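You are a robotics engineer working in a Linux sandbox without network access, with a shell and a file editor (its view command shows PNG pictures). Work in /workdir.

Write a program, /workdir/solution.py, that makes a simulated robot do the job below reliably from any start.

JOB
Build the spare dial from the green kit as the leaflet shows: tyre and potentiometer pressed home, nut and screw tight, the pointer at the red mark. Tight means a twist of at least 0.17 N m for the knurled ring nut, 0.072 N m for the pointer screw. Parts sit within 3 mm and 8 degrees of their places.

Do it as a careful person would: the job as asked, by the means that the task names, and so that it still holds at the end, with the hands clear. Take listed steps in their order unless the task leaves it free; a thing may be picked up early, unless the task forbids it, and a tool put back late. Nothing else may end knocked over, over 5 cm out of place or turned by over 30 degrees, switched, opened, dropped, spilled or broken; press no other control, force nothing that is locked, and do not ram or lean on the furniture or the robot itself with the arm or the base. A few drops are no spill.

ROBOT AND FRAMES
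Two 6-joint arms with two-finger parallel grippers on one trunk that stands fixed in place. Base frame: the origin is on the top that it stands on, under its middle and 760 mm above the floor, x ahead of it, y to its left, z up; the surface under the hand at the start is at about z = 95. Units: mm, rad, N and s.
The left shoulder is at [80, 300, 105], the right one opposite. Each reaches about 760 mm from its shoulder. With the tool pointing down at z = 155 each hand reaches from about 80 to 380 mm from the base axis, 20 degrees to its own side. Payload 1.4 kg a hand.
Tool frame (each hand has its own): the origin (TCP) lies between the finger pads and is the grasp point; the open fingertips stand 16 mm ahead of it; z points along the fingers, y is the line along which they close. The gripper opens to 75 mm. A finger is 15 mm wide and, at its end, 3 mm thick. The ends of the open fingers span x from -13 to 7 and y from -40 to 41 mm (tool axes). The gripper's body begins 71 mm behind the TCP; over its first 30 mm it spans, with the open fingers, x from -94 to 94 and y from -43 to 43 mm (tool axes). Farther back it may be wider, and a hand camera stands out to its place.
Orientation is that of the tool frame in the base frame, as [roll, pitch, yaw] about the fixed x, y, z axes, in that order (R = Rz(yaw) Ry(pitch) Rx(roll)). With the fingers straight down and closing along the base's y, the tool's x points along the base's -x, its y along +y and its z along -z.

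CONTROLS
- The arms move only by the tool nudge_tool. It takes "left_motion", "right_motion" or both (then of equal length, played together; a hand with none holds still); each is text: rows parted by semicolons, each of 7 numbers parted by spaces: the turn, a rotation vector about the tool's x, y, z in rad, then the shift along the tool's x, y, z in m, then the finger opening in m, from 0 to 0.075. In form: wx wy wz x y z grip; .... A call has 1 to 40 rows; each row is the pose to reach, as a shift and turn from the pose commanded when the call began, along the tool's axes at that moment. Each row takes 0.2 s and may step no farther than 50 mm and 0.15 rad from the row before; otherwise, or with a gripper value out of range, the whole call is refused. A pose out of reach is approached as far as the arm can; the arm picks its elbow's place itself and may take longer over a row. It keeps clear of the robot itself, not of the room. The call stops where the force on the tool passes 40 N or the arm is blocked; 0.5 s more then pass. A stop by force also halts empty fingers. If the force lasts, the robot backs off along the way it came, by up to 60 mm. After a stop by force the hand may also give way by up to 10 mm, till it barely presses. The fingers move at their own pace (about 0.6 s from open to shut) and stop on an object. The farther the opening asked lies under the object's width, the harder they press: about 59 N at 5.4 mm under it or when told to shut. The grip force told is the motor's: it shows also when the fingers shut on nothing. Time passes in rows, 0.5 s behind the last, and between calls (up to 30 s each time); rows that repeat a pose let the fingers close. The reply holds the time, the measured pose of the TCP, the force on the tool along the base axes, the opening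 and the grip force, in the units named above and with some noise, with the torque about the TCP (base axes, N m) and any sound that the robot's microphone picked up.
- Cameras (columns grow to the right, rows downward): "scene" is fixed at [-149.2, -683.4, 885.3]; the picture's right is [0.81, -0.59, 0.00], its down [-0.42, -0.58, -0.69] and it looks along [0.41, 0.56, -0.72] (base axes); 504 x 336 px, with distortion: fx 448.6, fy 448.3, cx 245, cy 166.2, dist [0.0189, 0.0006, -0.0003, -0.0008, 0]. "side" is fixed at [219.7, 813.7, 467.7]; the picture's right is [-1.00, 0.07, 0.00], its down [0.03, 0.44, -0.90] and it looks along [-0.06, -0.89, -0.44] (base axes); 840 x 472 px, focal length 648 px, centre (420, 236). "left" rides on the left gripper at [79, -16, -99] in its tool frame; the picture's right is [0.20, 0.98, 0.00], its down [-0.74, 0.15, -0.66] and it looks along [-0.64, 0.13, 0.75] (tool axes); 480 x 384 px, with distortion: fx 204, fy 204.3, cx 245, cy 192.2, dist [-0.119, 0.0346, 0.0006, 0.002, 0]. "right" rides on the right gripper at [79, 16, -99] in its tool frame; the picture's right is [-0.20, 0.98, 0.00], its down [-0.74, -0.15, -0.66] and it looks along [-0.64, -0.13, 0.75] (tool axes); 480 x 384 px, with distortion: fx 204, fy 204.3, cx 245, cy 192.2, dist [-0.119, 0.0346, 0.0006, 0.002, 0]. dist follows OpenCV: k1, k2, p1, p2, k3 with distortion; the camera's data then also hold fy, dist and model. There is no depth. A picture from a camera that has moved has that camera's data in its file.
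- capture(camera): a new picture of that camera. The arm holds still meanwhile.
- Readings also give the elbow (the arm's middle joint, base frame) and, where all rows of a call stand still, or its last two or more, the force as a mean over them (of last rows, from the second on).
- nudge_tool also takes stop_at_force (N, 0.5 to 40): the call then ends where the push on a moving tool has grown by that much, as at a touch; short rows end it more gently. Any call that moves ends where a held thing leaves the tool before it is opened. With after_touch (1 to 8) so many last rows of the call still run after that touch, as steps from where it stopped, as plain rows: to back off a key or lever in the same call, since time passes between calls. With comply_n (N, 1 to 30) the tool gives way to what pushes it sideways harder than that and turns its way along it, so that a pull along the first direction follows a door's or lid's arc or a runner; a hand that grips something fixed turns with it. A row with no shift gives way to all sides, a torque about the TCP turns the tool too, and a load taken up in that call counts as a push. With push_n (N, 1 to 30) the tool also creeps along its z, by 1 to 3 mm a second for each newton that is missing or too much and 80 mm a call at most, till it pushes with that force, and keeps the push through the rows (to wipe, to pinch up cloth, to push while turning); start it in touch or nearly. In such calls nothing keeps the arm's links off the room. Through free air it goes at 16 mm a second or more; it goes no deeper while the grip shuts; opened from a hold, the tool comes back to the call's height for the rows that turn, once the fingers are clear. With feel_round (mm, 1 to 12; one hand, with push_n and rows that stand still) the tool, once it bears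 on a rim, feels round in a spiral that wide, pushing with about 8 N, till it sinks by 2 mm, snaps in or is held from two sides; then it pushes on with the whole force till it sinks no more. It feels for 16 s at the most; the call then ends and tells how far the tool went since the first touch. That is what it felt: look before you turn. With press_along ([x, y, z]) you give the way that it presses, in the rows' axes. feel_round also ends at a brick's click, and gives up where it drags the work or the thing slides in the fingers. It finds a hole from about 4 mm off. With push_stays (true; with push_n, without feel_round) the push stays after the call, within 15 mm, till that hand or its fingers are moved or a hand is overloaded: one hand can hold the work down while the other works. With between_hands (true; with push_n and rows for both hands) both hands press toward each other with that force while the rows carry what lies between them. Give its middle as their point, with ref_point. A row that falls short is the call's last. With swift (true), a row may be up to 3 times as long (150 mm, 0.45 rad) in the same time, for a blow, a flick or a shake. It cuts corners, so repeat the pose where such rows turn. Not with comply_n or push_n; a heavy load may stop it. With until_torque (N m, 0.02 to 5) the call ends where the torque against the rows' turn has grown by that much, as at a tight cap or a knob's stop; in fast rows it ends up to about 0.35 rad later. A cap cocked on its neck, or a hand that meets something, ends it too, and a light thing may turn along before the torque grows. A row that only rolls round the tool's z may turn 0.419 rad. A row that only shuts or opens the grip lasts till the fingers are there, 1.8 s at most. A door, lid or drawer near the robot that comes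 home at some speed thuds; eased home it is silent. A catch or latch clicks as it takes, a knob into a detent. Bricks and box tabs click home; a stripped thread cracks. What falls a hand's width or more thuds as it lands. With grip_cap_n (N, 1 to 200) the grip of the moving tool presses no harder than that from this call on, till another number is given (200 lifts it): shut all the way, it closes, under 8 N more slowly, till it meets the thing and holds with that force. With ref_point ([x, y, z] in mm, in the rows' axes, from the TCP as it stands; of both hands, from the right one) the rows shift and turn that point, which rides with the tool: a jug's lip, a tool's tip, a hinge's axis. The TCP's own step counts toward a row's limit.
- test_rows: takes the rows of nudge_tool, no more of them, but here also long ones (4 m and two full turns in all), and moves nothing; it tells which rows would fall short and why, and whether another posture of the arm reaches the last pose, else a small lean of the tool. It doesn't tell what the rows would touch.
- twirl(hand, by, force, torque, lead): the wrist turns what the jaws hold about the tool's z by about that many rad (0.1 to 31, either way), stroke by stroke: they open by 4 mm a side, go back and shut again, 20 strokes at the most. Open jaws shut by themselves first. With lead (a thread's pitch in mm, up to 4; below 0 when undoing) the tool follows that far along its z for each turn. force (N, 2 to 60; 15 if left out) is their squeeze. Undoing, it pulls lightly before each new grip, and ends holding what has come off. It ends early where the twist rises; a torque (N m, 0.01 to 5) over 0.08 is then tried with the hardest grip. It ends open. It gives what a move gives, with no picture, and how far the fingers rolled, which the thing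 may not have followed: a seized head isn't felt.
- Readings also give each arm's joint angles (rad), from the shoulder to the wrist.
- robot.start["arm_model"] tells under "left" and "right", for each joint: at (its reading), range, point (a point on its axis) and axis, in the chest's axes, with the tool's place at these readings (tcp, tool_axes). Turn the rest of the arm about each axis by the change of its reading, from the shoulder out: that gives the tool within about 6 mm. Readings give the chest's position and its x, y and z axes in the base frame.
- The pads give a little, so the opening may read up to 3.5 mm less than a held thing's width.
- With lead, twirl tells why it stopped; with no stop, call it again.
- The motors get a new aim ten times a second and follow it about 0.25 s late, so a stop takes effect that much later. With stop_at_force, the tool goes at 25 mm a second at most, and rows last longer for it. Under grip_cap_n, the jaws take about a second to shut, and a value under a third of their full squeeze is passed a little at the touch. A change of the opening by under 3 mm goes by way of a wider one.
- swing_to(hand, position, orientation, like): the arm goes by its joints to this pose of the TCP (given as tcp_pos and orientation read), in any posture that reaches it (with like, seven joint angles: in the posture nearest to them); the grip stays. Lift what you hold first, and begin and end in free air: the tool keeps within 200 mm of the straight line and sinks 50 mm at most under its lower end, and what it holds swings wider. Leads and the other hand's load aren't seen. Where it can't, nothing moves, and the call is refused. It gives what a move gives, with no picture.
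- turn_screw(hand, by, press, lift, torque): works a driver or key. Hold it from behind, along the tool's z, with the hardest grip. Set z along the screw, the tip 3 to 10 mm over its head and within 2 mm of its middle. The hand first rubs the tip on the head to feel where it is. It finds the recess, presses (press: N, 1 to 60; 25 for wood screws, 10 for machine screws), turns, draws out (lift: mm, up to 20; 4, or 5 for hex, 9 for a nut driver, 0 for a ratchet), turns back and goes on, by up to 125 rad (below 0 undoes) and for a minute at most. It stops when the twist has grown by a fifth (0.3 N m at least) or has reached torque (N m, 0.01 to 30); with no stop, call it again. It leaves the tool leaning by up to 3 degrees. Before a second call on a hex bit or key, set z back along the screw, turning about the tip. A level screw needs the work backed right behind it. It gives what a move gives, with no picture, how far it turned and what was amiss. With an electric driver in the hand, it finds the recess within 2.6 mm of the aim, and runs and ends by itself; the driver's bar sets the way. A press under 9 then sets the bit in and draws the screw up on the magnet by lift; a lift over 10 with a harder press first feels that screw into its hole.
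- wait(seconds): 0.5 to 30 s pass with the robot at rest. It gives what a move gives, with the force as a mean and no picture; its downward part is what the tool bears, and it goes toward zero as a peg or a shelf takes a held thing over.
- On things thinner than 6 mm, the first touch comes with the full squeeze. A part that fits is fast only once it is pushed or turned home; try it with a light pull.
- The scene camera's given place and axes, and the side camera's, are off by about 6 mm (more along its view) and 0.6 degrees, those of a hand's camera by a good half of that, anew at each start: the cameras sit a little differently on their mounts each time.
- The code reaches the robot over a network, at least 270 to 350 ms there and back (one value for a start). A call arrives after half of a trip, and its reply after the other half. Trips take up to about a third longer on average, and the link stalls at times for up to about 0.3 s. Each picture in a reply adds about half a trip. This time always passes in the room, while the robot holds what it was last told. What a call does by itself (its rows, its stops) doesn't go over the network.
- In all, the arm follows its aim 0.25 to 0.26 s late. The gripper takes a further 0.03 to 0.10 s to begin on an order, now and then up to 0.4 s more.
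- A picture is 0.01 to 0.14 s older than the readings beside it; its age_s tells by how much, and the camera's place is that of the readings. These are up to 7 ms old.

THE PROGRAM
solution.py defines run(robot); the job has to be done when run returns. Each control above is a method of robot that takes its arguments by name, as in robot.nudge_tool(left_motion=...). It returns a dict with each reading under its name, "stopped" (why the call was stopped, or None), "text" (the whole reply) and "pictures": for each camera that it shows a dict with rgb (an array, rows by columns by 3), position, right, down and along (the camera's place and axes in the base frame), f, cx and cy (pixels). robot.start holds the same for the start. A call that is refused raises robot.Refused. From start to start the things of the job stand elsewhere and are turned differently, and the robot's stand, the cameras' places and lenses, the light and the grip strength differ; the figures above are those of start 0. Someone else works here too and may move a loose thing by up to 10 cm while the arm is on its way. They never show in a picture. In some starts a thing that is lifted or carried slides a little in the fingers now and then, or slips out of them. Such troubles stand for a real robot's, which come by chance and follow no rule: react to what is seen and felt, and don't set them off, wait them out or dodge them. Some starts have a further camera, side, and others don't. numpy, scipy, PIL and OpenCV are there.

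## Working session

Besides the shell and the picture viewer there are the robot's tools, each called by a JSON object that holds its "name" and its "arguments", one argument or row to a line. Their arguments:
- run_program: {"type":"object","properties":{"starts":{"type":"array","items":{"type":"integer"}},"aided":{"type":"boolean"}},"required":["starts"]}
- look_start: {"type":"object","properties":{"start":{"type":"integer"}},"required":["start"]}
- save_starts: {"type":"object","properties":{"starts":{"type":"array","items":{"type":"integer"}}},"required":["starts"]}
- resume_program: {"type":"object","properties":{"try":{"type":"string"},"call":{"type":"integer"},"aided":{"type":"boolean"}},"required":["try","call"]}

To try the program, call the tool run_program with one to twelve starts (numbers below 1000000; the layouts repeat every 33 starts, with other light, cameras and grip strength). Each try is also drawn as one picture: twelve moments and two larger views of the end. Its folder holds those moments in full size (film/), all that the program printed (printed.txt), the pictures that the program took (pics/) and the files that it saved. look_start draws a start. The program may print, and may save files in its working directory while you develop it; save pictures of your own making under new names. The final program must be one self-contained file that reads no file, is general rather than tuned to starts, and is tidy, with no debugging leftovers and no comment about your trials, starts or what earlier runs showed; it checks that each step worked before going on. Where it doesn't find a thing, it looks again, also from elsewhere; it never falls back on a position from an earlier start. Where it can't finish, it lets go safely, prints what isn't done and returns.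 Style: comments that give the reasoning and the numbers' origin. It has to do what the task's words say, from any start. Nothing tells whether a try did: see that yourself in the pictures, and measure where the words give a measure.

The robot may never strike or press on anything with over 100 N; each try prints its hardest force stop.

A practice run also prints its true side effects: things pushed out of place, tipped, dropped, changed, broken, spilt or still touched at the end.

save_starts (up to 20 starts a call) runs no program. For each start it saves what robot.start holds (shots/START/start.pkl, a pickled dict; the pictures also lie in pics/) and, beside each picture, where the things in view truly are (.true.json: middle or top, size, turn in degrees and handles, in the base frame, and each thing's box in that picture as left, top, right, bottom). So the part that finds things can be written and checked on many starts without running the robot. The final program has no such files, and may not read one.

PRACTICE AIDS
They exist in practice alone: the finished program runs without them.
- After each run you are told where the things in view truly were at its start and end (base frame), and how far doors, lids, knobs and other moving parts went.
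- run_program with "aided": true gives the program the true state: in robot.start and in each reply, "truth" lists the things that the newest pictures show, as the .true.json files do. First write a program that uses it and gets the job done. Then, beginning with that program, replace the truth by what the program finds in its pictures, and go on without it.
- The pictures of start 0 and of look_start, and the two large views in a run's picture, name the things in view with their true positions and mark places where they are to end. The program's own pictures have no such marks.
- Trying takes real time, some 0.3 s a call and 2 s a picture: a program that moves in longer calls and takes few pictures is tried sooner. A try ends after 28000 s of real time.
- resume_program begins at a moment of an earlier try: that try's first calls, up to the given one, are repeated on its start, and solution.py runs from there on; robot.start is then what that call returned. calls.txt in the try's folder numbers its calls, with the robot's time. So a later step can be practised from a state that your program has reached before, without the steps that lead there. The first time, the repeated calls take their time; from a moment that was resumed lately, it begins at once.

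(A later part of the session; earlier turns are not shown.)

```bash
cd /workdir && cat src/g_find.py src/h_handle.py
```

```text
# ---------------------------------------------------------------------------- looking round

# Tool poses (place, heading, pitch) whose pictures together show the board and the bench round it.
SURVEY = [((-60, -190, 175), 40, 10), ((-20, -140, 110), 60, 0),
          ((20, 100, 185), -20, 15), ((0, 40, 130), -30, 0)]
# Plain shapes first: what is found no longer misleads the search for the rest.
LOOSE = ['tyre', 'nut', 'potentiometer', 'pointer']


class Scout(Cell):
    """Keeps track of where the parts are."""

    def __init__(self, robot, kit):
        super().__init__(robot, kit)
        self.view = None        # the newest picture

    def look(self, hand):
        """A picture in which the board is found, and with it the hand's true pose."""
        self.view = hand.look()
        if not self.view.located:
            hand.doubt()
            self.view = hand.look()
        return self.view

    def look_from(self, hand, T):
        """The view from the tool pose T; None if the hand cannot get there."""
        if hand.held or self.rate(hand, T, 0 * EZ, OPEN) == 0:
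            return None
        try:
            self.make_way(hand)
            self.travel(hand, T)
        except Trouble as trouble:
            print(f'{trouble}; looking from elsewhere')
            return None
        return self.look(hand)

    def acquaint(self, hand):
        """Until it has seen the board an arm may be 30 mm off, so it first does that in free air."""
        for y, turn in ((150, 0), (110, 40), (190, -40), (60, 0)):
            if hand.sightings < 2:
                place = np.array([-40, np.clip(hand.shoulder[1], -y, y), 140])
                self.look_from(hand, pointing_down(place, hand.bearing(place) + turn * DEG))

    def nearer_first(self, p):
        return sorted(self.hands, key=lambda hand: norm(hand.shoulder[:2] - p[:2]))

    def survey_views(self):
        for place, heading, pitch in SURVEY:
            for hand in self.nearer_first(np.array(place)):
                view = self.look_from(hand, pointing_down(place, heading * DEG, pitch * DEG))
                if view is not None:
                    yield view
                    break

    def views_round(self, p):
        """Pictures of the place p from three sides, then of the whole bench, then of its rim."""
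        rim = [(x, y) for x in (-110, 60) for y in (-240, -80, 80, 240)]
        places = [p] + sorted(np.array(rim, float), key=lambda other: norm(other - p[:2]))
        for place in places:
            for turn in (0, 70, -70) if place is p else (0,):
                tries = [(hand, back) for hand in self.nearer_first(place) for back in (30, -20, 80)]
                for hand, back in tries:
                    heading = hand.bearing(place) + turn * DEG
                    T = pointing_down((*place[:2], 135) - back * level(heading), heading)
                    view = self.look_from(hand, T)
                    if view is not None:
                        yield view
                        break
            if place is p:
                yield from self.survey_views()

    def backdrop(self, part):
        return [BACKDROP, SHELF] + self.things(part)

    def confirm(self, part, view):
        """Refines the part's pose from the view, or finds it gone. A view that cannot tell leaves it."""
        others = self.backdrop(part)
        near = norm(view.T[:3, 3] - part.T[:3, 3]) < 300
        if not (near and view.located and Outline(view, part, part.T, others).in_sight > 0.45):
            return False
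        views, T = part.views[-3:] + (view,), part.T
        if part.kept_at(T) and abs(T[2, 3] - part.stand[2]) < 4:
            quality, T = refit(views, part, upright(part.stand, yaw_of(T)), others, slack=0.7)
        else:
            turns = np.array([0, -12, 12, -24, 24] if part.flats and stands(T) else [0]) * DEG
            guesses = slide_search(view, part, [T @ upright(0, turn) for turn in turns], 8, others)
            quality, T = max((refit(views, part, guess, others) for guess in [T] + guesses[:2]),
                             key=lambda found: found[0])
        if quality < part.proof:
            part.lose()
            return False
        part.T, part.views = T, views
        return True

    def search(self, part, views):
        """Takes the best match of the part in these views for its pose, if that is good enough."""
        others, best = self.backdrop(part), (part.proof, None, None)
        views = [view for view in views if view.located]
        for fallen in (False, True):
            for view in views:
                found = [search(view, part, others, fallen)]
                if part.stand and not fallen:
                    found.append(refit([view], part, upright(part.stand), others, slack=0.7))
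                # With more freedom a fallen posture matches a little better by chance.
                best = max([best] + [(borne_out(views, part, T, others) - 0.04 * fallen, T, view)
                                     for quality, T in found if quality > part.proof],
                           key=lambda match: match[0])
            # A part across the board's rim may be propped on it and yet pass for a level one.
            if best[1] is not None and best[0] > part.proof + 0.1 and not on_rim(part, best[1]):
                break
        if best[1] is not None:
            part.T, part.views = best[1], (best[2],)
            for view in views:
                if view is not best[2] and likeness(view, part, part.T, others) > 0.5:
                    part.views = (view,) + part.views

    def orient(self, part):
        """Turns a part with a red mark as its pictures show. Tells whether they leave no doubt."""
        if not part.coloured('red') or not stands(part.T):
            return True
        T, votes = turned_by_red(part.views, part, part.T, self.backdrop(part))
        if part.flats:          # the flats tell the turn more finely, but for a quarter
            off = wrap(yaw_of(part.T) - yaw_of(T), 90 * DEG)
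            T = T @ upright(0, off if abs(off) < 25 * DEG else 0)
        part.T = T
        return votes > 0.3

    def find(self, part):
        """Looks from one place after another until the part is seen, and how it is turned."""
        if part.T is None and self.view is not None:
            self.search(part, [self.view])
        if part.T is not None and self.orient(part):
            return
        place = part.last if part.T is None else part.T
        for count, view in enumerate(self.views_round(np.zeros(3) if place is None else place[:3, 3])):
            if part.T is not None:
                self.confirm(part, view)
            if part.T is None:
                self.search(part, [view])
            if part.T is not None and (self.orient(part) or count >= 2):
                return
        raise Trouble(f'the {part.name} is nowhere to be seen')

    def survey(self):
        """Lifts both hands from where they start, and finds the parts that lie about."""
        for hand in self.hands:
            # Up, back and leaning outward: the hands start over the leaflet and the wiring.
            T = hand.tool
            out = level(hand.bearing(T[:3, 3]))
            back = min(100, norm(T[:2, 3] - hand.shoulder[:2]) - 200)
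            hand.go(moved(T, np.r_[35 * EZ - back * out, np.cross(out, EZ) * 10 * DEG]))
        views = list(self.survey_views())
        for part in sorted((p for p in self.parts if not p.stand), key=lambda p: LOOSE.index(p.name)):
            self.search(part, views)
        self.view = None


def on_rim(part, T):
    """Whether some of the part lies over the board and some beside it, or nearly so."""
    outside = box(*BOARD, 0, 0).sideways(apply(T, part.hull)[:, :2])
    return outside.min() < 6 and outside.max() > -6


# ---------------------------------------------------------------------------- taking and placing

FAIR = 0.04     # the least rating of a grasp that is taken without a second try at it


def straight_grasps(part):
    """Tool poses in the part's frame that have the fingers along its axis."""
    return [pointing_down((0, 0, part.tips + TIP), heading * DEG)
            for heading in part.flats or range(0, 360, 15)]


def gripped(part, tool):
    """The part's pose in the tool's frame once the pads have squared and centred it."""
    hold = inv(tool) @ part.T
    heading = np.arctan2(-hold[1, 0], hold[1, 1])       # of the pads, about the part's axis
    if part.flats:
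        heading = min(np.array(part.flats) * DEG, key=lambda flat: abs(wrap(flat - heading)))
    normal = hold[:3, :3] @ level(heading + np.pi / 2)
    axis = np.cross(normal, EY)
    R = rot(axis * np.arctan2(norm(axis), normal[1]) / (norm(axis) + 1e-9)) @ hold[:3, :3]
    return pose(apply(hold, part.grasp_point) * (1, 0, 1) - R @ part.grasp_point, R)


def off_the_floor(part, T):
    """The tool pose T, drawn back until the open fingers just clear bench and board."""
    tips = np.array([(x, y * (part.opening / 2 + d), TIP) for x in (-7.5, 7.5) for y in (-1, 1)
                     for d in (-part.opening / 4, 3)])
    P = apply(T, tips)
    return T @ pose((0, 0, min(0, (P[:, 2] - floor_under(P)).min() / -T[2, 2])))


def any_grasps(part):
    """Tool poses that hold the part somehow, each with marks up to 1, the best first.

    Leaning by more than 36 degrees, the gripper's body or its camera would meet the bench."""
    lying = 45 * DEG < tilt_of(part.T) < 135 * DEG
    point = apply(part.T, (0, 0, part.waist) if lying and part.waist else part.grasp_point)
    bite = np.clip(part.width / 3, BITE, 9) if lying else BITE
    sides = level(np.array(part.flats or range(0, 180, 5)) * DEG) @ part.T[:3, :3].T
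    x, y, _ = sides[np.abs(sides[:, 2]).argmin()]       # the pads meet this side squarely
    found = []
    for heading, pitch, roll, aside in product(np.arctan2(y, x) + np.arange(0, 360, 15) * DEG,
                                               (0, 12, -12, 24, -24, 36, -36), (0, 15, -15),
                                               (-4, 0, 4) if part.name == 'screw' else (0,)):
        T = pointing_down(point, heading, pitch * DEG) @ pose(R=rot(EX * roll * DEG))
        T = T @ pose((aside, 0, bite - TIP))
        raised = off_the_floor(part, T)
        # Shutting turns the part by this much; rolling on its side costs it nothing.
        turn = turn_of(part.T[:3, :3].T @ (T @ gripped(part, T))[:3, :3])
        askew = norm(turn * (1, 1, part.T[2, 2])) / DEG
        left = bite - norm(raised[:3, 3] - T[:3, 3])
        if askew < 20 and left > (1.5 if lying else -1):
            found.append(((1 - askew / 25) * (1 - abs(pitch) / 120 - abs(roll) / 50), raised))
    return sorted(found, key=lambda grasp: -grasp[0])


def tipped(hold, degrees):
    """The turn of an upright part by so much that takes the hand that holds it toward upright."""
    axis = np.cross(hold[2, :3], -EZ)
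    return pose(R=rot(axis / (norm(axis) + 1e-9) * degrees * DEG))


def settled(part, T):
    """The pose in which a part comes to rest that is let go at T."""
    if tilt_of(T) > 35 * DEG:
        return rested(part, T)
    return upright(part.stand if part.kept_at(T) else (*T[:2, 3], BOARD_TOP), yaw_of(T))


def good_enough(options):
    """The first of these (marks, pose) with marks over a half, or else the best."""
    best = (0, None)
    for option in options:
        best = max(best, option, key=lambda option: option[0])
        if best[0] > 0.5:
            break
    return best


def holds_straight(hand):
    """Pushing and turning work only with the fingers about along the part's axis."""
    return hand.hold[2, 2] < -np.cos(12 * DEG)


def turns_of(part, T):
    """The poses at T that will do: one for a keyed part, any turn for the others."""
    return [T @ upright(0, yaw * DEG) for yaw in ([0] if part.keyed else range(0, 360, 15))]


class Handler(Scout):
    """Takes parts, turns them in its grip by way of the board, and puts them down."""

    def __init__(self, robot, kit):
        super().__init__(robot, kit)
        self.failed = []        # the grasps (hand, tool pose) tried since something was last taken

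    def rate_pick(self, hand, part, T):
        again = sum(other is hand and norm(between(T, tried) / (15, 15, 15, 0.4, 0.4, 0.4)) < 1
                    for other, tried in self.failed)
        return self.rate(hand, T, -part.clear * T[:3, 2], part.opening) * 0.2 ** again

    def rate_put(self, hand, part, hold, goal):
        T = goal @ inv(hold)
        if norm(goal[:2, 3]) < 5:
            if part.name == 'screwdriver':      # only the nearer arm stays upright over the screw
                return float(hand is self.nearer_first(np.zeros(2))[0])
            return self.rate(hand, T, (part.entry + 10 - goal[2, 3]) * EZ, part.opening, (part, self.dial))
        # The camera should look down on the board, and to find a hole it has to.
        sunk = part.sunk * part.kept_at(goal)
        sight = np.clip(-2 * (T @ hand.lens)[2, 2], 0.3 * (sunk == 0), 1) ** 2
        T = shifted(T, min(sunk, 4) * EZ)       # the last of the way into a holder it may fall
        return sight and sight * (0.6 - 0.4 * T[2, 2]) * self.rate(hand, T, (sunk + 15) * EZ,
                                                                   part.opening, (part,))

    def home_of(self, part):
        """Where on the dial the part is to be brought."""
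        return self.dial.T @ upright((0, 0, part.home))

    def direct_grasp(self, part):
        """The best (marks, hand, tool pose) that takes the part to the dial in one go."""
        best = (0, None, None)
        for hand in self.hands:
            grasps = straight_grasps(part)
            tools = [off_the_floor(part, part.T @ G) for G in grasps]
            picks = [self.rate_pick(hand, part, T) for T in tools]
            if max(picks) == 0:
                continue
            puts = [self.rate_put(hand, part, inv(G), self.home_of(part)) for G in grasps]
            for T, pick, put in zip(tools, picks, puts):
                # The camera sees most of the board when it looks along it, toward the middle.
                sight = np.cos(heading_of(T) - np.arctan2(-T[1, 3], 150 - T[0, 3]))
                marks = pick * (put if part.keyed else max(puts)) * (0.85 + 0.15 * sight)
                if marks > best[0]:
                    best = (marks, hand, T)
        return best

    def free_spots(self, part, hand):
        """Places on the board with room for the part and the fingers, the handiest first."""
        spots = np.array([(x, y, BOARD_TOP) for x in range(-45, 86, 20) for y in range(-210, 211, 20)])
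        radius = max(norm(part.hull[:, :2]).max(), 0.35 * part.hull[:, 2].max())
        spots = spots[self.clearance(spots + 8 * EZ, [part]) > radius + 16]
        spots = spots[box(*BOARD, 0, 0).sideways(spots[:, :2]) < -radius - 3]
        # The arm is most at ease some 300 mm from its shoulder, and the way should be short.
        effort = np.abs(norm((spots - hand.shoulder)[:, :2]) - 300) + 0.3 * norm(spots)
        return spots[np.argsort(effort)][::3][:6]

    def upright_places(self, part, hand, hold):
        """Poses (marks, pose) in which the hand can let the part go so that it ends upright.

        Screw and driver stand only where the kit keeps them. The others are squat, and tip onto
        their base from up to 25 degrees, which spares the hand as much of its lean."""
        if part.name in ('screw', 'screwdriver'):
            goals = [(1, upright(part.stand, yaw * DEG)) for yaw in range(0, 360, 15)]
        else:
            lean = np.arccos(-hold[2, 2]) / DEG
            tilt = 0 if lean < 30 else min(lean - 30, 25)
            goals = [(1 - tilt / 50, rested(part, upright(spot, yaw * DEG) @ tipped(hold, tilt)))
                     for spot in self.free_spots(part, hand) for yaw in range(0, 360, 15)]
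        for worth, goal in goals:
            marks = worth * self.rate_put(hand, part, hold, goal)
            if marks > 0:
                yield marks, goal

    def lying_places(self, part, hand, hold):
        """Likewise for a part that cannot be stood up at once: it is laid on its side with its base
        away from the shoulder, since that way the hand can lean the most when it takes it again."""
        tilt = max(85, np.arccos(-hold[2, 2]) / DEG - 33)       # from over 125 it would fall on its top
        for spot, yaw in product(self.free_spots(part, hand), range(0, 360 * (tilt < 125), 15)):
            R = rot(EZ * yaw * DEG) @ tipped(hold, tilt)[:3, :3]
            goal = rested(part, pose(spot - R @ part.hull.mean(0), R))
            outward = -R[:, 2] @ level(hand.bearing(spot))
            if outward > 0.3 and self.clearance(apply(goal, part.hull), [part]).min() > 10:
                marks = outward * self.rate_put(hand, part, hold, goal)
                if marks > 0:
                    yield marks, goal

    def plan(self, part):
        """The hand and the tool pose with which to take the part."""
        best = self.direct_grasp(part) if stands(part.T) else (0, None, None)
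        if best[0] >= FAIR:
            return best[1:]
        options = [(marks * self.rate_pick(hand, part, T), hand, T)
                   for marks, T in any_grasps(part) for hand in self.hands]
        options = sorted((o for o in options if o[0] > 0), key=lambda option: -option[0])[:60]
        for places in (self.upright_places, self.lying_places):
            for pick, hand, T in options:
                if pick > 4 * best[0]:      # what goes by way of the board is worth half as much
                    put = good_enough(places(part, hand, gripped(part, T)))[0]
                    best = max(best, (pick * put / 2, hand, T), key=lambda option: option[0])
            if best[0] > 0:
                return best[1:]
        raise Trouble(f'no hand can take the {part.name} where it lies')

    def hover(self, part):
        """Brings a hand over the part and sees it there. Returns the hand and its grasp on it."""
        for _ in range(6):
            for other in self.parts:
                if other.T is None or other is part and part.views:
                    self.find(other)
            hand, T = self.plan(part)
            before, grasp = part.T, inv(part.T) @ T
            self.failed.append((hand, T))
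            self.acquaint(hand)
            self.make_way(hand)
            self.travel(hand, T @ pose((0, 0, -part.clear)), part.opening)
            view = self.look(hand)
            for other in self.parts:        # someone may have moved any of them meanwhile
                if other is not part and not other.stand:
                    self.confirm(other, view)
            if not self.confirm(part, view):
                part.lose()
            elif self.orient(part):
                change = between(before, part.T)
                if norm(change[:3]) < 6 and norm(change[3:]) < 10 * DEG:
                    return hand, grasp
            self.failed.pop()
        raise Trouble(f'the {part.name} is never found where it was seen')

    def take(self, part):
        """Picks the part up and returns the hand that holds it."""
        hand, grasp = self.hover(part)
        tool = lambda back: off_the_floor(part, part.T @ grasp) @ pose((0, 0, -back))
        hand.go(tool(16))
        self.confirm(part, self.look(hand))
        if part.T is None:
            raise Trouble(f'the {part.name} is gone from under the hand')
        hand.settle(tool(14), 1.2)
        if hand.go(tool(1), speed=4, stop_at_force=8) and norm(between(hand.tool, tool(0))[:3]) > 4:
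            raise Trouble(f'the fingers have met something on the way to the {part.name}')
        self.look(hand)
        hand.settle(tool(0))
        hand.grip(0)
        # Across the corners a square is up to 1.41 times as wide.
        if not 0.8 * part.width < hand.width < part.width * (1.5 if part.flats else 1.1) + 1.5:
            hand.grip(part.opening)
            raise Trouble(f'the fingers have missed the {part.name}')
        hand.held, hand.hold = part, gripped(part, hand.tool)
        part.first = part.T if part.first is None else part.first
        part.T, part.views, part.last, self.failed = None, (), None, []
        # Back the way it came: far enough to clear the posts and the driver's holder.
        hand.back_off(-hand.tool[:3, 2] * max(28, part.sunk + 12))
        self.look(hand)
        return hand

    def best_goal(self, hand, T):
        """The best (marks, pose) for the held part among those at T that will do."""
        def marks(goal):
            turn = abs(wrap(heading_of(goal @ inv(hand.hold)) - hand.bearing(T[:3, 3])))
            return self.rate_put(hand, hand.held, hand.hold, goal) * (1 - 0.1 * turn)
        return max(((marks(goal), goal) for goal in turns_of(hand.held, T)), key=lambda g: g[0])

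    def holder(self, part):
        return next((hand for hand in self.hands if hand.held is part), None)

    def bring(self, part):
        """Gets the part into a hand that can take it to the dial. Returns the hand and the goal."""
        hand = self.holder(part)
        for _ in range(4):
            hand = hand or self.take(part)
            marks, goal = self.best_goal(hand, self.home_of(part))
            if marks > 0 and holds_straight(hand):
                return hand, goal
            self.stand_up(hand)
            hand = None
        raise Trouble(f'the {part.name} cannot be held the right way')

    def stand_up(self, hand):
        """Puts the held part down upright, where and so turned that it is easily taken to the dial."""
        part = hand.held

        def onward(put, goal):
            part.T = settled(part, goal)
            marks, part.T = self.direct_grasp(part)[0], None
            return put * max(marks, 1e-3), goal

        places = sorted(self.upright_places(part, hand, hand.hold), key=lambda place: -round(place[0], 1))
        goal = good_enough(onward(*place) for place in places[:40])[1]
        goal = good_enough(self.lying_places(part, hand, hand.hold))[1] if goal is None else goal
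        if goal is None:
            raise Trouble(f'there is no place to put the {part.name} down')
        self.put_down(hand, goal)

    def put_down(self, hand, goal):
        part = hand.held
        at = lambda z: shifted(goal, (z - goal[2, 3]) * EZ)
        self.align(hand, at, goal[2, 3] + (part.sunk if part.kept_at(goal) else 0) + 6)
        self.feed(hand, at, goal[2, 3], 7)
        part.T = settled(part, hand.load)
        self.let_go(hand)
        self.confirm(part, self.look(hand))

    def align(self, hand, at, height):
        """Carries the held part to the pose at(height), which pictures on the way may correct."""
        self.make_way(hand)
        self.travel(hand, at(height + 6) @ inv(hand.hold))
        for within in (1.0, 0.5):
            self.aim_load(hand, at, height, within)

    def aim_load(self, hand, at, height, within):
        self.see_dial(self.look(hand))
        hand.settle(at(height) @ inv(hand.hold), within, point=hand.hold[:3, 3])

    def lower(self, hand, T, force):
        """The load toward the pose T at 10 mm a second, until it bears with this force."""
        hand.go(T @ inv(hand.hold), speed=2, stop_at_force=force)

    def feed(self, hand, at, bottom, within):
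        """Lowers the held part along at(z) until it bears within so many mm of the height bottom.

        The parts have 0.5 mm of play and the arm lands to 1 mm, so one often bears on a rim. Then it
        feels round there and aims anew by turns; the force grows, in case friction stopped it."""
        for attempt in range(8):
            self.lower(hand, at(bottom - 14), 4 + attempt / 2)
            height = hand.load[2, 3]
            # What keeps bearing a little high has rather slid in the fingers.
            if height < bottom + within or attempt > 2 and height < min(bottom + 7, hand.held.entry - 2):
                return
            if attempt % 2 == 0:
                hand.circle()
            else:
                hand.go(at(height + 5) @ inv(hand.hold), speed=3)
                self.aim_load(hand, at, height + 3, 0.4)
        hand.back_off(max(hand.held.entry + 8 - height, 15) * EZ)
        raise Trouble(f'the {hand.held.name} does not go down into its place')

    def let_go(self, hand):
        part, hand.held = hand.held, None
        hand.grip(part.opening)
        hand.back_off(part.clear * (EZ if -hand.tool[2, 2] > np.cos(15 * DEG) else -hand.tool[:3, 2]))

    def see_dial(self, view):
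        """The foot has 1 mm of play in its nest, and each push may shift it."""
        if view.located and norm(view.tool[:2, 3]) < 40:
            T, share = fit_part([view], self.dial, np.eye(4), spread((1, 1, 0.01), (0.01, 0.01, 1)),
                                [BACKDROP], start=self.dial.T)
            if share > 0.4:
                self.dial.T = T
```

```bash
cd /workdir && cat src/i_job.py dev/rec.py dev/cp.py dev/ed.py dev/tr.py dev/lg.py dev/sc.py
```

```text
# ---------------------------------------------------------------------------- the job

NUT_SEAT = 54       # the nut's underside once it is down on the washer
SWING = 1.7         # rad either way of a stroke; the wrist's roll ends at 2.06


class Job(Handler):
    """The leaflet's steps."""

    def mount(self, part):
        """Takes the part, puts it in its place on the dial and sees that it sits there."""
        hand, goal = self.bring(part)
        turn = yaw_of(inv(self.dial.T) @ goal)
        at = lambda z: self.dial.T @ upright((0, 0, z), turn)
        self.align(hand, at, part.entry + 3)
        hand.heard = ''
        # The washer tilts between the pads and binds on the bush, but slides on once it is let go.
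        self.feed(hand, at, part.home, {'washer': 9.5, 'screw': 4}.get(part.name, 3))
        if part.press:
            for force in (part.press, 1.6 * part.press):
                hand.go(at(part.home - 55) @ inv(hand.hold), speed=5, stop_at_force=force)
                if 'snap' in hand.heard:
                    break
            else:
                raise Trouble(f'the {part.name} does not snap home')
        self.let_go(hand)
        self.check_seat(hand, part, at(part.home))
        self.parts.remove(part)
        self.dial.solids += [solid.raised(part.home) for solid in part.solids]

    def heights_seen(self, view, part, goal):
        """The best matches, as refit gives them, of the part at the pose goal and well above it."""
        def best(rises):
            return max((refit([view], part, shifted(goal, rise * EZ), self.backdrop(part), 0.7)
                        for rise in rises), key=lambda match: match[0])
        return best((-1.5, 0, 1.5)), best(np.arange(6, part.entry - part.home + 6, 2.5))

    def check_seat(self, hand, part, goal):
        """Sees that the part sits at the pose goal; in doubt from two more sides.

        In its place a part matches by 0.65 to 0.9, and 6 mm off by 0.35 to 0.6."""
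        above, views, matches = hand.tool, [], []
        for turn in (0, 50, -50):
            other = pointing_down(above[:3, 3], hand.bearing(above[:3, 3]) + turn * DEG)
            view = self.look_from(hand, other) if turn else self.look(hand)
            if view is not None and view.located:
                views.append(view)
                matches.append(self.heights_seen(view, part, goal))
                (home, _), (high, _) = matches[-1]
                if home > max(0.52, high - 0.03):
                    return
        home, high = np.mean([[quality for quality, _ in pair] for pair in matches] or [(1, 0)], 0)
        part.last = goal
        if high > max(0.52, home + 0.1):
            part.T = max((pair[1] for pair in matches), key=lambda match: match[0])[1]
            raise Trouble(f'the {part.name} sits too high')
        if home < 0.4:
            raise Trouble(f'the {part.name} is not in its place')

    def sweep(self, hand, middle, end, step, opening, **options):
        """Sets the fingers to opening and turns the tool about the dial's axis to middle + end."""
        begin = wrap(heading_of(hand.tool) - middle)
        turns = np.linspace(begin, end, int(abs(end - begin) / step) + 2)[1:]
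        qs = [hand.reading_for(self.on_nut(middle + turn)) for turn in turns]
        if any(q is None for q in qs):
            raise Trouble(f'the {hand.side} hand cannot turn the nut')
        aims = [hand.aim] * 3 + [hand.chain.forward(q)[0] for q in qs + qs[-1:]]
        return hand.send(aims, [opening] * len(aims), swift=step > 0.1, **options)

    def on_nut(self, heading):
        """With the tips 3 mm over the washer, the pads meet the nut all the way down its thread."""
        return pointing_down((*self.dial.T[:2, 3], NUT_SEAT + 3 + TIP), heading)

    def tighten_nut(self, nut):
        """Runs the nut down with a light grip, stroke by stroke, then tightens it with the full one."""
        def ease(hand):
            return min(self.rate(hand, self.on_nut(hand.bearing(np.zeros(2)) + turn), 30 * EZ,
                                 nut.opening, [self.dial]) for turn in (-SWING, 0, SWING))
        hand = max(self.nearer_first(np.zeros(2)), key=ease)
        middle = hand.bearing(np.zeros(2))
        self.make_way(hand)
        self.travel(hand, shifted(self.on_nut(middle), 30 * EZ), nut.opening)
        self.see_dial(self.look(hand))
        hand.settle(shifted(self.on_nut(middle), 22 * EZ), 1.2)
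        if hand.go(self.on_nut(middle), speed=5, stop_at_force=8):
            raise Trouble('the fingers have met something on the way to the nut')
        for stroke in range(26):        # the thread takes about 13 strokes
            self.sweep(hand, middle, SWING, 0.35, 34)
            hand.trim()                 # the arm sinks as it turns, and must not brush the scale
            self.see_dial(self.look(hand))
            seated = self.sweep(hand, middle, -SWING, 0.25, nut.width - 1.2, until_torque=0.12)
            if seated:
                self.sweep(hand, middle, 1.0, 0.35, 34)
                hand.settle(self.on_nut(middle + 1.0))
                hand.grip(0)
                if self.sweep(hand, middle, 0, 0.04, 0, until_torque=0.32):
                    break
        else:
            raise Trouble('the nut does not get tight')
        hand.grip(nut.opening)
        hand.back_off(35 * EZ)
        self.dial.solids.pop()
        seated = self.heights_seen(self.look(hand), nut, self.dial.T @ upright((0, 0, NUT_SEAT)))
        self.dial.solids.append(nut.solids[0].raised(NUT_SEAT))
        if seated[0][0] < seated[1][0] - 0.1:
            raise Trouble('the nut has jammed above the washer')

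    def on_screw(self, hand, height, turn):
        """The tool pose that has the bit's tip on the screw's axis; turn counts from mid range."""
        T = pointing_down(0, hand.bearing(np.zeros(2)) + turn)
        return shifted(T, apply(self.dial.T, (0, 0, height)) - apply(T, hand.hold[:3, 3]))

    def turn_bit(self, hand, height, end, step=0.35, **options):
        """Takes the bit to this height and turns it to end. Tells whether the call was stopped."""
        begin = self.bit_turn(hand)
        turns = np.linspace(begin, end, int(abs(end - begin) / step) + 2)
        qs = [hand.reading_for(hand.eased(self.on_screw(hand, height, turn))) for turn in turns]
        if any(q is None for q in qs):
            raise Trouble(f'the {hand.side} hand cannot turn the screw')
        aims = [hand.chain.forward(q)[0] for q in qs]
        way = between(hand.aim, aims[0])
        aims = [moved(hand.aim, way * k) for k in (1 / 3, 2 / 3, 1)] + aims
        if options:     # the arm's friction turns round on the way down, and would pass for a twist
            hand.send(aims[:3])
            aims = aims[3:]
        return hand.send(aims, swift=step > 0.14, **options)

    def bit_turn(self, hand):
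        return wrap(heading_of(hand.tool) - hand.bearing(np.zeros(2)))

    def tighten_screw(self, driver):
        """Half a turn a stroke, each aimed anew from a picture, until the twist holds twice over.

        An aim 16 mm under the recess presses with 9 N. Once the head is down, the twist grows by
        0.004 N m a degree; 0.15 N m is twice what is asked and half of what the thread bears."""
        hand = self.bring(driver)[0]
        self.make_way(hand)
        self.travel(hand, self.on_screw(hand, driver.entry + 10, SWING))
        recess = driver.entry - 2
        for stroke in range(24):        # the thread takes about 13 strokes
            for within in (1.0, 0.6)[stroke > 0:]:
                self.see_dial(self.look(hand))
                hand.settle(self.on_screw(hand, recess + 6, SWING), within, point=hand.hold[:3, 3])
            tight = (self.turn_bit(hand, recess - 16, -SWING, 0.12, until_torque=0.13)
                     and self.turn_bit(hand, recess - 16, max(self.bit_turn(hand) - 0.6, -SWING - 0.2),
                                       0.03, until_torque=0.15)
                     and hand.load[2, 3] < driver.home + 2.5)
            recess = max(hand.load[2, 3], driver.home - 1)
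            self.turn_bit(hand, recess + 9, 0 if tight else SWING)
            hand.trim()
            if tight:
                return
        raise Trouble('the screw does not get tight')

    def put_back(self, driver):
        """Stands the driver in its holder: as it stood, unless it has had to be picked off the bench."""
        for _ in range(4):
            if driver.T is not None and driver.kept_at(driver.T):
                return
            hand = self.holder(driver)
            if hand is None:
                self.find(driver)
                if not driver.kept_at(driver.T):
                    self.stand_up(self.take(driver))
            elif holds_straight(hand):
                self.put_down(hand, upright(driver.stand, yaw_of(driver.first)))
            else:
                self.stand_up(hand)
        raise Trouble('the screwdriver does not stay in its holder')

    def recover(self, part):
        """Draws the hands up out of whatever they are at; a loose part is to be looked for anew."""
        self.view = None
        if part in self.parts and part.T is not None and not part.kept_at(part.T) and norm(part.T[:2, 3]) > 5:
            part.lose()
        for hand in self.hands:
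            if hand.tool[2, 3] < 125:
                hand.back_off(-20 * hand.tool[:3, 2])

    def persist(self, step, part, tries=6):
        """Tries a step until it works."""
        for tries_left in reversed(range(tries)):
            try:
                return step(part)
            except Trouble as trouble:
                print(f'{trouble}; {tries_left} tries left')
                if not tries_left:
                    raise
            try:
                self.recover(part)
            except Trouble as trouble:
                print(trouble)

    def steps(self):
        tyre, potentiometer, scale, washer, nut, pointer, screw, driver = self.parts
        return [('press the tyre home', self.mount, tyre),
                ('press the potentiometer home', self.mount, potentiometer),
                ('put the scale on', self.mount, scale), ('put the washer on', self.mount, washer),
                ('put the nut on', self.mount, nut), ('tighten the nut', self.tighten_nut, nut),
                ('put the pointer on', self.mount, pointer), ('put the screw in', self.mount, screw),
                ('tighten the screw', self.tighten_screw, driver),
                ('put the screwdriver back', self.put_back, driver)]


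# ---- development only: records every call
import pickle, time, traceback
np.set_printoptions(precision=2, suppress=True, linewidth=170)
class Recorder:
    def __init__(s, robot):
        s.robot, s.start, s.Refused, s.log = robot, robot.start, robot.Refused, [dict(name='start', r=robot.start)]
        s.truth = {}; s.see(robot.start)
    def see(s, r):
        t = r.get('truth')
        if t:
            for x in (t['things'] if isinstance(t, dict) else t): s.truth[x['name']] = x
    def __getattr__(s, name):
        def call(**kw):
            r = getattr(s.robot, name)(**kw)
            s.log.append(dict(name=name, kw=kw, r=r)); s.see(r)
            return r
        return call
    def mark(s, **kw): s.log[-1].update(kw)
    def save(s): pickle.dump(s.log, open('log.pkl', 'wb'))
def run(robot):
    global REC
    REC = Recorder(robot); t0 = time.time()
    try: main(REC)
    except Exception: traceback.print_exc(file=__import__('sys').stdout)
    finally:
        REC.save(); print('real', round(time.time()-t0), 'cpu', round(time.process_time()))
TN={'tyre':'small tyre','potentiometer':'spare potentiometer','nut':'knurled ring nut','pointer':'spare pointer knob','scale':'scale disc','washer':'dial washer','screw':'pointer screw'}
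def true_place(t,name,ky):
    c=np.array(t['centre'])-[265,ky,0]; T=upright((c[0],c[1],t['foot_top_z'][0]),(t['yaw']+90)*DEG)
    return T@pose({'pointer':(0,-12.5,0),'potentiometer':(-3,0,0)}.get(name,(0,0,0)))
def extra(r):
    return ' / '.join(l for l in r['text'].split('\n') if not l.startswith(('left','right','chest','time','stops so')))
class _P(pickle.Pickler):
    def persistent_id(s, o): return 'robot' if isinstance(o, Recorder) else o.__name__ if isinstance(o, type) and o.__name__ in globals() and o.__module__ == __name__ else None
class _U(pickle.Unpickler):
    def persistent_load(s, k): return REC if k == 'robot' else globals()[k]
def checkpoint(name, obj):
    _P(open(f'cp_{name}.pkl', 'wb')).dump((obj, REC.truth)); print(f'[{name} at call {len(REC.log)-1}]')
def restore(path):
    obj, REC.truth = _U(open(path, 'rb')).load(); return obj
import os,sys,types
os.makedirs('/tmp/simcwd',exist_ok=True); os.chdir('/tmp/simcwd'); sys.path.insert(0,'/workdir')
import solution as S, pickle
from solution import *
class _U2(pickle.Unpickler):
    def persistent_load(s,k): return None if k=='robot' else getattr(S,k)
def cp(run,name):
    (job,steps,ky,*i),truth=_U2(open(f'/workdir/runs/{run}/cp_{name}.pkl','rb')).load()
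    return job,{p.name:p for _,_,p in steps},truth,ky
def why(j,hand,T,way,opening,but=()):
    q=hand.reading_for(T)
    if q is None:
        q=hand.chain.inverse(inv(hand.base)@T,hand.chain.guess(inv(hand.base)@T))
        return 'noIK' if q is None else 'lim%d'%np.minimum(q-hand.chain.limits[:,0],hand.chain.limits[:,1]-q).argmin()
    off=hand.reading_for(hand.eased(shifted(T,way)),q)
    if off is None: return 'noOff'
    return str(j.room(hand,[q,(q+off)/2,off],opening,but,True).min(0).round(0))+' lee%.2f'%hand.chain.leeway(q)
import cv2
def crop(v,part,Ts,others=(),R=40,k=4):
    c=np.clip(v.project(apply(Ts[0],part.hull.mean(0))),R,v.size-R).astype(int)
    im=cv2.resize((255*(v.rgb[c[1]-R:c[1]+R,c[0]-R:c[0]+R]/255.)**.7).astype(np.uint8),None,fx=k,fy=k,interpolation=cv2.INTER_CUBIC)
    for T,col in zip(Ts,((255,0,0),(0,0,255),(255,0,255))):
        o=Outline(v,part,T,others)
        if len(o.P):
            for p in (o.pixels(T)[0]-c+R+.5)*k: cv2.circle(im,tuple(map(int,p)),1,col,-1)
    return im
def sheet(ims,n=4,name='a'):
    ims=ims+[ims[0]*0]*(-len(ims)%n); cv2.imwrite(f'/workdir/v/{name}.png',np.vstack([np.hstack(ims[i:i+n]) for i in range(0,len(ims),n)])[...,::-1])
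def views(run,a=0,b=9999):
    L=pickle.load(open(f'/workdir/runs/{run}/log.pkl','rb')); out=[]
    for i,e in enumerate(L):
        if e['name']=='capture' and 'T' in e and a<=i<=b:
            v=View(list(e['r']['pictures'].values())[0]); v.__dict__.update({k:e[k] for k in e if k not in('r','kw','name')}); v.i=i
            t=e['r'].get('truth'); v.truth={x['name']:x for x in ((t['things'] if isinstance(t,dict) else t) if t else [])}
            h=Hand.__new__(Hand); h.camera_seat=lambda:v.seat; h.seatings=1; h.width=v.width; h.hide_gripper(v); out.append(v)
    return out
def sub(p,*pairs):
    p='/workdir/'+p; s=open(p).read()
    for a,b in zip(pairs[::2],pairs[1::2]):
        assert a in s,(p,a); s=s.replace(a,b)
    open(p,'w').write(s)
def cut(p,a,b,new):
    p='/workdir/'+p; s=open(p).read(); i=s.index(a); j=s.index(b,i) if b else len(s)
    open(p,'w').write(s[:i]+new+s[j:])
import pickle,sys,numpy as np
def track(run,name,a=0,b=9999):
    L=pickle.load(open(f'/workdir/runs/{run}/log.pkl','rb')); last=None; out=[]
    for i,e in enumerate(L[:b+1]):
        t=e['r'].get('truth')
        if not t or i<a: continue
        for x in (t['things'] if isinstance(t,dict) else t):
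            if name in x['name']:
                k=(tuple(x['centre']),x['yaw'],x.get('tilt'),x['foot_top_z'][0])
                if k!=last: out.append(f"{i}:{','.join('%.0f'%c for c in k[0])} y{k[1]:.0f} t{k[2]}")
                last=k
    print(' | '.join(out))
if __name__=='__main__': track(sys.argv[1],sys.argv[2],*map(int,sys.argv[3:]))
exec(open('fixed.py').read())
def lg(run,a,b,rows=False):
    L=pickle.load(open(f'/workdir/runs/{run}/log.pkl','rb'))
    for i in range(a,min(b+1,len(L))):
        e=L[i]; r=e['r']
        if e['name']=='capture': print(i,'look',e.get('tag'),e.get('located'),e['tool'][:3,3] if 'tool' in e else ''); continue
        kw=dict(e['kw']); side=e.get('side') or kw.get('hand') or 'left'; m=kw.pop(side+'_motion','').split(';'); kw.pop('press_along',0)
        last=np.array(m[-1].split(),float) if m[0] else np.zeros(7)
        print(i,e['name'][:6],e.get('fn'),side[0],len(m),'rows to',np.r_[last[:3]*57,last[3:]*1000].round(1),kw or '','| tool',e['tool'][:3,3].round(1) if 'tool' in e else '','w',r[side+'_width'],'F',r[side+'_force'],'Mz',r[side+'_moment'][2],f"t{r['time']}",extra(r)[:int(os.environ.get('W',110))])
    return L
if __name__=='__main__': lg(sys.argv[1],int(sys.argv[2]),int(sys.argv[3]))
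exec(open('fixed.py').read())
for run,ky in (('019_start37',50),('019_start56',100),('019_start35',350),('019_start60',50)):
    L,vs=caps(run); parts={p.name:p for p in kit_parts()}
    dial=Part('dial',list(FOOT)+[s.raised(parts[n].home) for n in('tyre','potentiometer','washer','nut') for s in parts[n].solids],T=np.eye(4))
    out=[]
    for v in vs:
        if 'tighten the nut' not in v.tag: continue
        masked(v); t=vtruth(v,'scale',ky)
        if t is None: continue
        sc=parts['scale']
        q,T=refit([v],sc,upright((0,0,48)),[dial],1)
        T2,votes=turned_by_red([v],sc,T,[dial])
        out.append(f'{yaw_of(t)/DEG:.0f}/{yaw_of(T2)/DEG:.1f}({votes:.1f})')
    print(run,v.side,*out)
```

{"name": "run_program", "arguments": {
  "starts": [100,103,105,112],
  "aided": true
}}

```text
start 100: the program ran to its end; ended at 473 s after 198 calls; force stops 0; side effects: dl driver is still touched; picture: runs/020_start100/film.png
truly, at the start (base frame, mm): scale disc middle [333.0, 168.0, 26.0], turned -90.0 degrees; dial washer middle [235.0, -50.0, 25.0], turned -90.0 degrees; spare pointer knob middle [193.0, -188.0, 20.0], turned 45.0 degrees; small tyre middle [232.0, 180.0, 21.0], turned 165.0 degrees; spare potentiometer middle [266.0, 302.0, 42.0], turned -5.0 degrees; knurled ring nut middle [280.0, -147.0, 17.0], turned 147.0 degrees; black battery lead middle [404.0, -426.0, 134.0]; loose-ended white wire middle [404.0, -474.0, 120.0]; thin red wire middle [422.0, -479.0, 118.0]; blue controller board middle [468.0, -445.0, 144.0], turned 42.0 degrees; grey usb plug middle [476.0, -394.0, 117.0], turned 59.0 degrees; green stubby screwdriver middle [330.0, 262.0, 60.0], turned 96.0 degrees; red motor switch middle [288.0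, -410.0, 118.0], turned to 12.0 degrees (shut -12.0, open 12.0); black switch box middle [288.0, -410.0, 105.0], turned -90.0 degrees; short white wire middle [445.0, -498.0, 125.0]; yellow lamp wire middle [494.0, -418.0, 135.0]
truly, at the end (base frame, mm): scale disc middle [331.0, 165.0, 29.0], turned -90.0 degrees; dial washer middle [235.0, -50.0, 25.0], turned -90.0 degrees; spare pointer knob middle [193.0, -188.0, 20.0], turned 45.0 degrees; small tyre middle [231.0, 185.0, 21.0], turned 161.0 degrees; spare potentiometer middle [266.0, 302.0, 42.0], turned -5.0 degrees; knurled ring nut middle [280.0, -147.0, 17.0], turned 147.0 degrees; green stubby screwdriver middle [206.0, 476.0, 140.0], turned 60.0 degrees; red motor switch middle [288.0, -410.0, 118.0], turned to 12.0 degrees (shut -12.0, open 12.0); black switch box middle [288.0, -410.0, 105.0], turned -90.0 degrees; red supply lead middle [300.0, -550.0, 101.0]; yellow pointer middle [387.0, -540.0, 141.0], turned to 97.0 degrees (shut 0.0, open 140.0); loose-ended white wire middle [404.0, -474.0, 120.0]; black battery lead middle [404.0, -427.0, 134.0]; black crocodile clip middle [367.0, -595.0, 126.0], turned -90.0 degrees; black test lead middle [319.0, -643.0, 111.0]; black crocodile clip middle [396.0, -572.0, 133.0], turned -90.0 degrees
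truly, parts that move: red motor switch turns from -12 (shut) to 12 (open) degrees: 12 at the start, 12 to 12 on the way, 12 at the end; yellow pointer turns from 0 (shut) to 140 (open) degrees: 97 at the start, 97 to 97 on the way, 97 at the end
|screwdriver@13 l < the screwdriver has slipped out of the fingers; 3 tries left @27> (cp@27) [54 go  stopped in row 5 (left hand): the held thing left ] < the screwdriver has slipped out of the fingers; 2 tries left @54> (cp@54) r/10 v stood l/22 [NL101] [NL102] [NL105] vvvvvvvv < the screwdriver does not go down into its place; 1 tries left @148> (cp@148) vvvvvvvv < the screwdriver does not go down into its place; 0 tries left @197> FAILED DONE

start 103: the program ran to its end; ended at 1525 s after 597 calls; force stops 1, the hardest at 41 N; side effects: dl tyre is still touched; picture: runs/020_start103/film.png
truly, at the start (base frame, mm): scale disc middle [333.0, 168.0, 26.0], turned -90.0 degrees; dial washer middle [235.0, -50.0, 25.0], turned -90.0 degrees; spare pointer knob middle [350.0, -1.0, 20.0], turned -74.0 degrees; small tyre middle [252.0, 151.0, 21.0], turned 10.0 degrees; spare potentiometer middle [261.0, 260.0, 42.0], turned 25.0 degrees; knurled ring nut middle [349.0, -91.0, 17.0], turned 10.0 degrees; black battery lead middle [403.0, -425.0, 134.0]; loose-ended white wire middle [404.0, -474.0, 120.0]; thin red wire middle [422.0, -479.0, 118.0]; green stubby screwdriver middle [330.0, 262.0, 60.0], turned 96.0 degrees; red motor switch middle [288.0, -410.0, 118.0], turned to 12.0 degrees (shut -12.0, open 12.0); blue controller board middle [469.0, -445.0, 144.0], turned 41.0 degrees; black switch box middle [288.0, -410.0, 105.0], turned -90.0 degrees; grey usb plug middle [476.0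, -394.0, 117.0], turned 60.0 degrees; short white wire middle [445.0, -498.0, 125.0]; long blue wire middle [436.0, -507.0, 122.0]
truly, at the end (base frame, mm): scale disc middle [320.0, -79.0, 14.0], turned -91.0 degrees; dial washer middle [245.0, 6.0, 19.0], turned -134.0 degrees; spare pointer knob middle [303.0, -152.0, 20.0], turned 90.0 degrees; small tyre middle [204.0, 470.0, 142.0], turned 139.0 degrees; spare potentiometer middle [283.0, 220.0, 42.0], turned -90.0 degrees; knurled ring nut middle [262.0, -79.0, 17.0], turned 32.0 degrees; red motor switch middle [288.0, -410.0, 118.0], turned to 12.0 degrees (shut -12.0, open 12.0); black switch box middle [288.0, -410.0, 105.0], turned -90.0 degrees; red supply lead middle [300.0, -550.0, 101.0]; yellow pointer middle [387.0, -540.0, 141.0], turned to 97.0 degrees (shut 0.0, open 140.0); loose-ended white wire middle [404.0, -474.0, 120.0]; black battery lead middle [403.0, -427.0, 134.0]; black crocodile clip middle [367.0, -595.0, 126.0], turned -90.0 degrees; black test lead middle [319.0, -643.0, 111.0]; black crocodile clip middle [396.0, -572.0, 133.0], turned -90.0 degrees; tyre dial middle [390.0, -538.0, 119.0], turned -90.0 degrees
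truly, parts that move: red motor switch turns from -12 (shut) to 12 (open) degrees: 12 at the start, 12 to 12 on the way, 12 at the end; yellow pointer turns from 0 (shut) to 140 (open) degrees: 97 at the start, 97 to 97 on the way, 97 at the end
|screwdriver@13 l < the screwdriver has slipped out of the fingers; 3 tries left @28> (cp@28) < the screwdriver is nowhere to be seen; 2 tries left @63> (cp@62) < the screwdriver is nowhere to be seen; 1 tries left @99> (cp@98) < the screwdriver is nowhere to be seen; 0 tries left @135> FAILED
|screw@136 r < the screw has slipped out of the fingers; 3 tries left @147> (cp@147) [NL162] [NL163] < the fingers have met something on the way to the screw; 2 tries left @165> (cp@165) < no hand can take the screw where it lies; 1 tries left @168> (cp@167) < no hand can take the screw where it lies; 0 tries left @170> FAILED
|washer@171 l < the washer has slipped out of the fingers; 3 tries left @187> (cp@187) < no hand can take the washer where it lies; 2 tries left @192> (cp@191) < no hand can take the washer where it lies; 1 tries left @197> (cp@196) < the fingers have missed the washer; 0 tries left @213> FAILED
|pointer@214 l < the pointer has slipped out of the fingers; 3 tries left @225> (cp@225) l vv stood OK
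|nut@260 r < the nut has slipped out of the fingers; 3 tries left @280> (cp@280) r v stood OK
|scale@314 l < the scale has slipped out of the fingers; 3 tries left @327> (cp@327) l/38 v stood r v stood OK
|potentiometer@388 l < the potentiometer has slipped out of the fingers; 3 tries left @403> (cp@403) l/8 v stood l v stood OK
|tyre@457 < the fingers have met something on the way to the tyre; 3 tries left @465> (cp@465) l < the tyre has slipped out of the fingers; 2 tries left @486> (cp@486) l vvvvvvvv < the tyre does not go down into its place; 1 tries left @549> (cp@549) vvvvvvvv < the tyre does not go down into its place; 0 tries left @596> FAILED DONE

start 105: the program ran to its end; ended at 922 s after 431 calls; force stops 0; side effects: none; picture: runs/020_start105/film.png
truly, at the start (base frame, mm): scale disc middle [333.0, 168.0, 26.0], turned -90.0 degrees; dial washer middle [235.0, -50.0, 25.0], turned -90.0 degrees; spare pointer knob middle [204.0, -198.0, 20.0], turned 161.0 degrees; small tyre middle [258.0, 172.0, 21.0], turned -15.0 degrees; spare potentiometer middle [247.0, 317.0, 30.0], turned 104.0 degrees; knurled ring nut middle [274.0, -84.0, 17.0], turned -148.0 degrees; black battery lead middle [403.0, -426.0, 134.0]; loose-ended white wire middle [404.0, -474.0, 120.0]; thin red wire middle [422.0, -479.0, 118.0]; green stubby screwdriver middle [330.0, 262.0, 60.0], turned 96.0 degrees; red motor switch middle [288.0, -410.0, 118.0], turned to 12.0 degrees (shut -12.0, open 12.0); black switch box middle [288.0, -410.0, 105.0], turned -90.0 degrees; blue controller board middle [469.0, -445.0, 144.0], turned 42.0 degrees; grey usb plug middle [476.0, -394.0, 117.0], turned 68.0 degrees; short white wire middle [445.0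, -498.0, 125.0]; yellow lamp wire middle [494.0, -418.0, 135.0]
truly, at the end (base frame, mm): scale disc middle [222.0, 240.0, 14.0], turned -90.0 degrees; dial washer middle [261.0, -20.0, 13.0], turned -19.0 degrees; spare pointer knob middle [351.0, -54.0, 20.0], turned -150.0 degrees; small tyre middle [258.0, 162.0, 21.0], turned 53.0 degrees; spare potentiometer middle [278.0, -99.0, 42.0], turned 45.0 degrees; red supply lead middle [300.0, -550.0, 101.0]; red motor switch middle [288.0, -410.0, 118.0], turned to 12.0 degrees (shut -12.0, open 12.0); black switch box middle [288.0, -410.0, 105.0], turned -90.0 degrees; yellow pointer middle [387.0, -540.0, 141.0], turned to 97.0 degrees (shut 0.0, open 140.0); black test lead middle [319.0, -643.0, 111.0]; black crocodile clip middle [367.0, -595.0, 126.0], turned -90.0 degrees; loose-ended white wire middle [404.0, -474.0, 120.0]; black crocodile clip middle [396.0, -571.0, 133.0], turned -90.0 degrees; tyre dial middle [390.0, -537.0, 119.0], turned -90.0 degrees; black battery lead middle [403.0, -427.0, 134.0]; thin red wire middle [422.0, -479.0, 118.0]
truly, parts that move: red motor switch turns from -12 (shut) to 12 (open) degrees: 12 at the start, 12 to 12 on the way, 12 at the end; yellow pointer turns from 0 (shut) to 140 (open) degrees: 97 at the start, 97 to 97 on the way, 97 at the end
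|screwdriver@13 l < the screwdriver has slipped out of the fingers; 3 tries left @27> (cp@27) < no hand can take the screwdriver where it lies; 2 tries left @29> (cp@28) < no hand can take the screwdriver where it lies; 1 tries left @35> (cp@34) < no hand can take the screwdriver where it lies; 0 tries left @41> FAILED
|screw@42 r < the screw has slipped out of the fingers; 3 tries left @58> (cp@58) < no hand can take the screw where it lies; 2 tries left @69> (cp@68) [NL73] < the fingers have missed the screw; 1 tries left @87> (cp@87) < no hand can take the screw where it lies; 0 tries left @95> FAILED
|washer@96 r < the washer has slipped out of the fingers; 3 tries left @110> (cp@110) < no hand can take the washer where it lies; 2 tries left @116> (cp@115) < no hand can take the washer where it lies; 1 tries left @121> (cp@120) < no hand can take the washer where it lies; 0 tries left @123> FAILED
|pointer@124 r/12 < the pointer has slipped out of the fingers; 3 tries left @135> (cp@135) r/30 v stood l v stood OK
|nut@192 l < the nut has slipped out of the fingers; 3 tries left @207> (cp@207) l v stood OK
|scale@241 l/19 < the scale has slipped out of the fingers; 3 tries left @259> (cp@259) l/14 v stood l v stood OK
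|potentiometer@318 l < the potentiometer has slipped out of the fingers; 3 tries left @334> (cp@334) l v stood OK
|tyre@369 l < the tyre has slipped out of the fingers; 3 tries left @381> (cp@381) < the tyre is gone from under the hand; 2 tries left @388> (cp@387) l/23 vvvv stood OK
DONE

start 112: the program ran to its end; ended at 1194 s after 488 calls; force stops 1, the hardest at 40 N; side effects: none; picture: runs/020_start112/film.png
truly, at the start (base frame, mm): scale disc middle [333.0, 168.0, 26.0], turned -90.0 degrees; dial washer middle [235.0, -50.0, 25.0], turned -90.0 degrees; spare pointer knob middle [379.0, -163.0, 20.0], turned 145.0 degrees; small tyre middle [247.0, 148.0, 21.0], turned -147.0 degrees; spare potentiometer middle [232.0, 326.0, 30.0], turned 140.0 degrees; knurled ring nut middle [211.0, -95.0, 17.0], turned -172.0 degrees; black battery lead middle [403.0, -426.0, 134.0]; loose-ended white wire middle [404.0, -474.0, 120.0]; thin red wire middle [422.0, -479.0, 118.0]; red motor switch middle [288.0, -410.0, 118.0], turned to 12.0 degrees (shut -12.0, open 12.0); green stubby screwdriver middle [330.0, 262.0, 60.0], turned 96.0 degrees; grey usb plug middle [476.0, -394.0, 117.0], turned 65.0 degrees; blue controller board middle [469.0, -445.0, 144.0], turned 41.0 degrees; black switch box middle [288.0, -410.0, 105.0], turned -90.0 degrees; yellow lamp wire middle [494.0, -418.0, 135.0]; long blue wire middle [436.0, -507.0, 122.0]
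truly, at the end (base frame, mm): scale disc middle [339.0, -51.0, 14.0], turned -66.0 degrees; dial washer middle [234.0, -21.0, 13.0], turned -111.0 degrees; spare pointer knob middle [219.0, 272.0, 20.0], turned -91.0 degrees; small tyre middle [241.0, 160.0, 21.0], turned -147.0 degrees; spare potentiometer middle [284.0, 219.0, 42.0], turned -90.0 degrees; knurled ring nut middle [280.0, -81.0, 17.0], turned 117.0 degrees; pointer screw middle [240.0, -116.0, 19.0], turned -110.0 degrees; red motor switch middle [288.0, -410.0, 118.0], turned to 12.0 degrees (shut -12.0, open 12.0); black switch box middle [288.0, -410.0, 105.0], turned -90.0 degrees; red supply lead middle [300.0, -550.0, 101.0]; yellow pointer middle [387.0, -540.0, 141.0], turned to 97.0 degrees (shut 0.0, open 140.0); loose-ended white wire middle [404.0, -474.0, 120.0]; black battery lead middle [404.0, -427.0, 134.0]; black crocodile clip middle [367.0, -595.0, 126.0], turned -90.0 degrees; black test lead middle [319.0, -643.0, 111.0]; black crocodile clip middle [396.0, -572.0, 133.0], turned -90.0 degrees
truly, parts that move: red motor switch turns from -12 (shut) to 12 (open) degrees: 12 at the start, 12 to 12 on the way, 12 at the end; yellow pointer turns from 0 (shut) to 140 (open) degrees: 97 at the start, 97 to 97 on the way, 97 at the end
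not in survey potentiometer |screwdriver@13 l < the screwdriver has slipped out of the fingers; 3 tries left @53> (cp@53) < the screwdriver is gone from under the hand; 2 tries left @65> (cp@64) < the screwdriver is gone from under the hand; 1 tries left @80> (cp@79) l/27 v stood < no hand can take the screwdriver where it lies; 0 tries left @135> FAILED
|potentiometer@136 [NL142] l < the potentiometer has slipped out of the fingers; 3 tries left @147> (cp@147) l v stood OK
|tyre@175 l < the tyre has slipped out of the fingers; 3 tries left @186> (cp@186) l v stood OK
|nut@212 l < the nut has slipped out of the fingers; 3 tries left @225> (cp@225) r/16 v stood OK
|pointer@259 r/24 < the pointer has slipped out of the fingers; 3 tries left @273> (cp@273) r/24 v stood l v stood OK
|scale@328 [340 grip  stopped in row 1 (left hand): the force on the too] < the fingers have missed the scale; 3 tries left @341> (cp@341) l/19 < the scale has slipped out of the fingers; 2 tries left @364> (cp@364) l/29 v stood OK
|washer@390 r < the washer has slipped out of the fingers; 3 tries left @403> (cp@403) < the fingers have missed the washer; 2 tries left @420> (cp@420) < no hand can take the washer where it lies; 1 tries left @426> (cp@425) < no hand can take the washer where it lies; 0 tries left @437> FAILED
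|screw@438 r < the screw has slipped out of the fingers; 3 tries left @453> (cp@453) < no hand can take the screw where it lies; 2 tries left @457> (cp@456) [NL461] [NL462] < no hand can take the screw where it lies; 1 tries left @470> (cp@469) < the fingers have missed the screw; 0 tries left @487> FAILED
DONE
```

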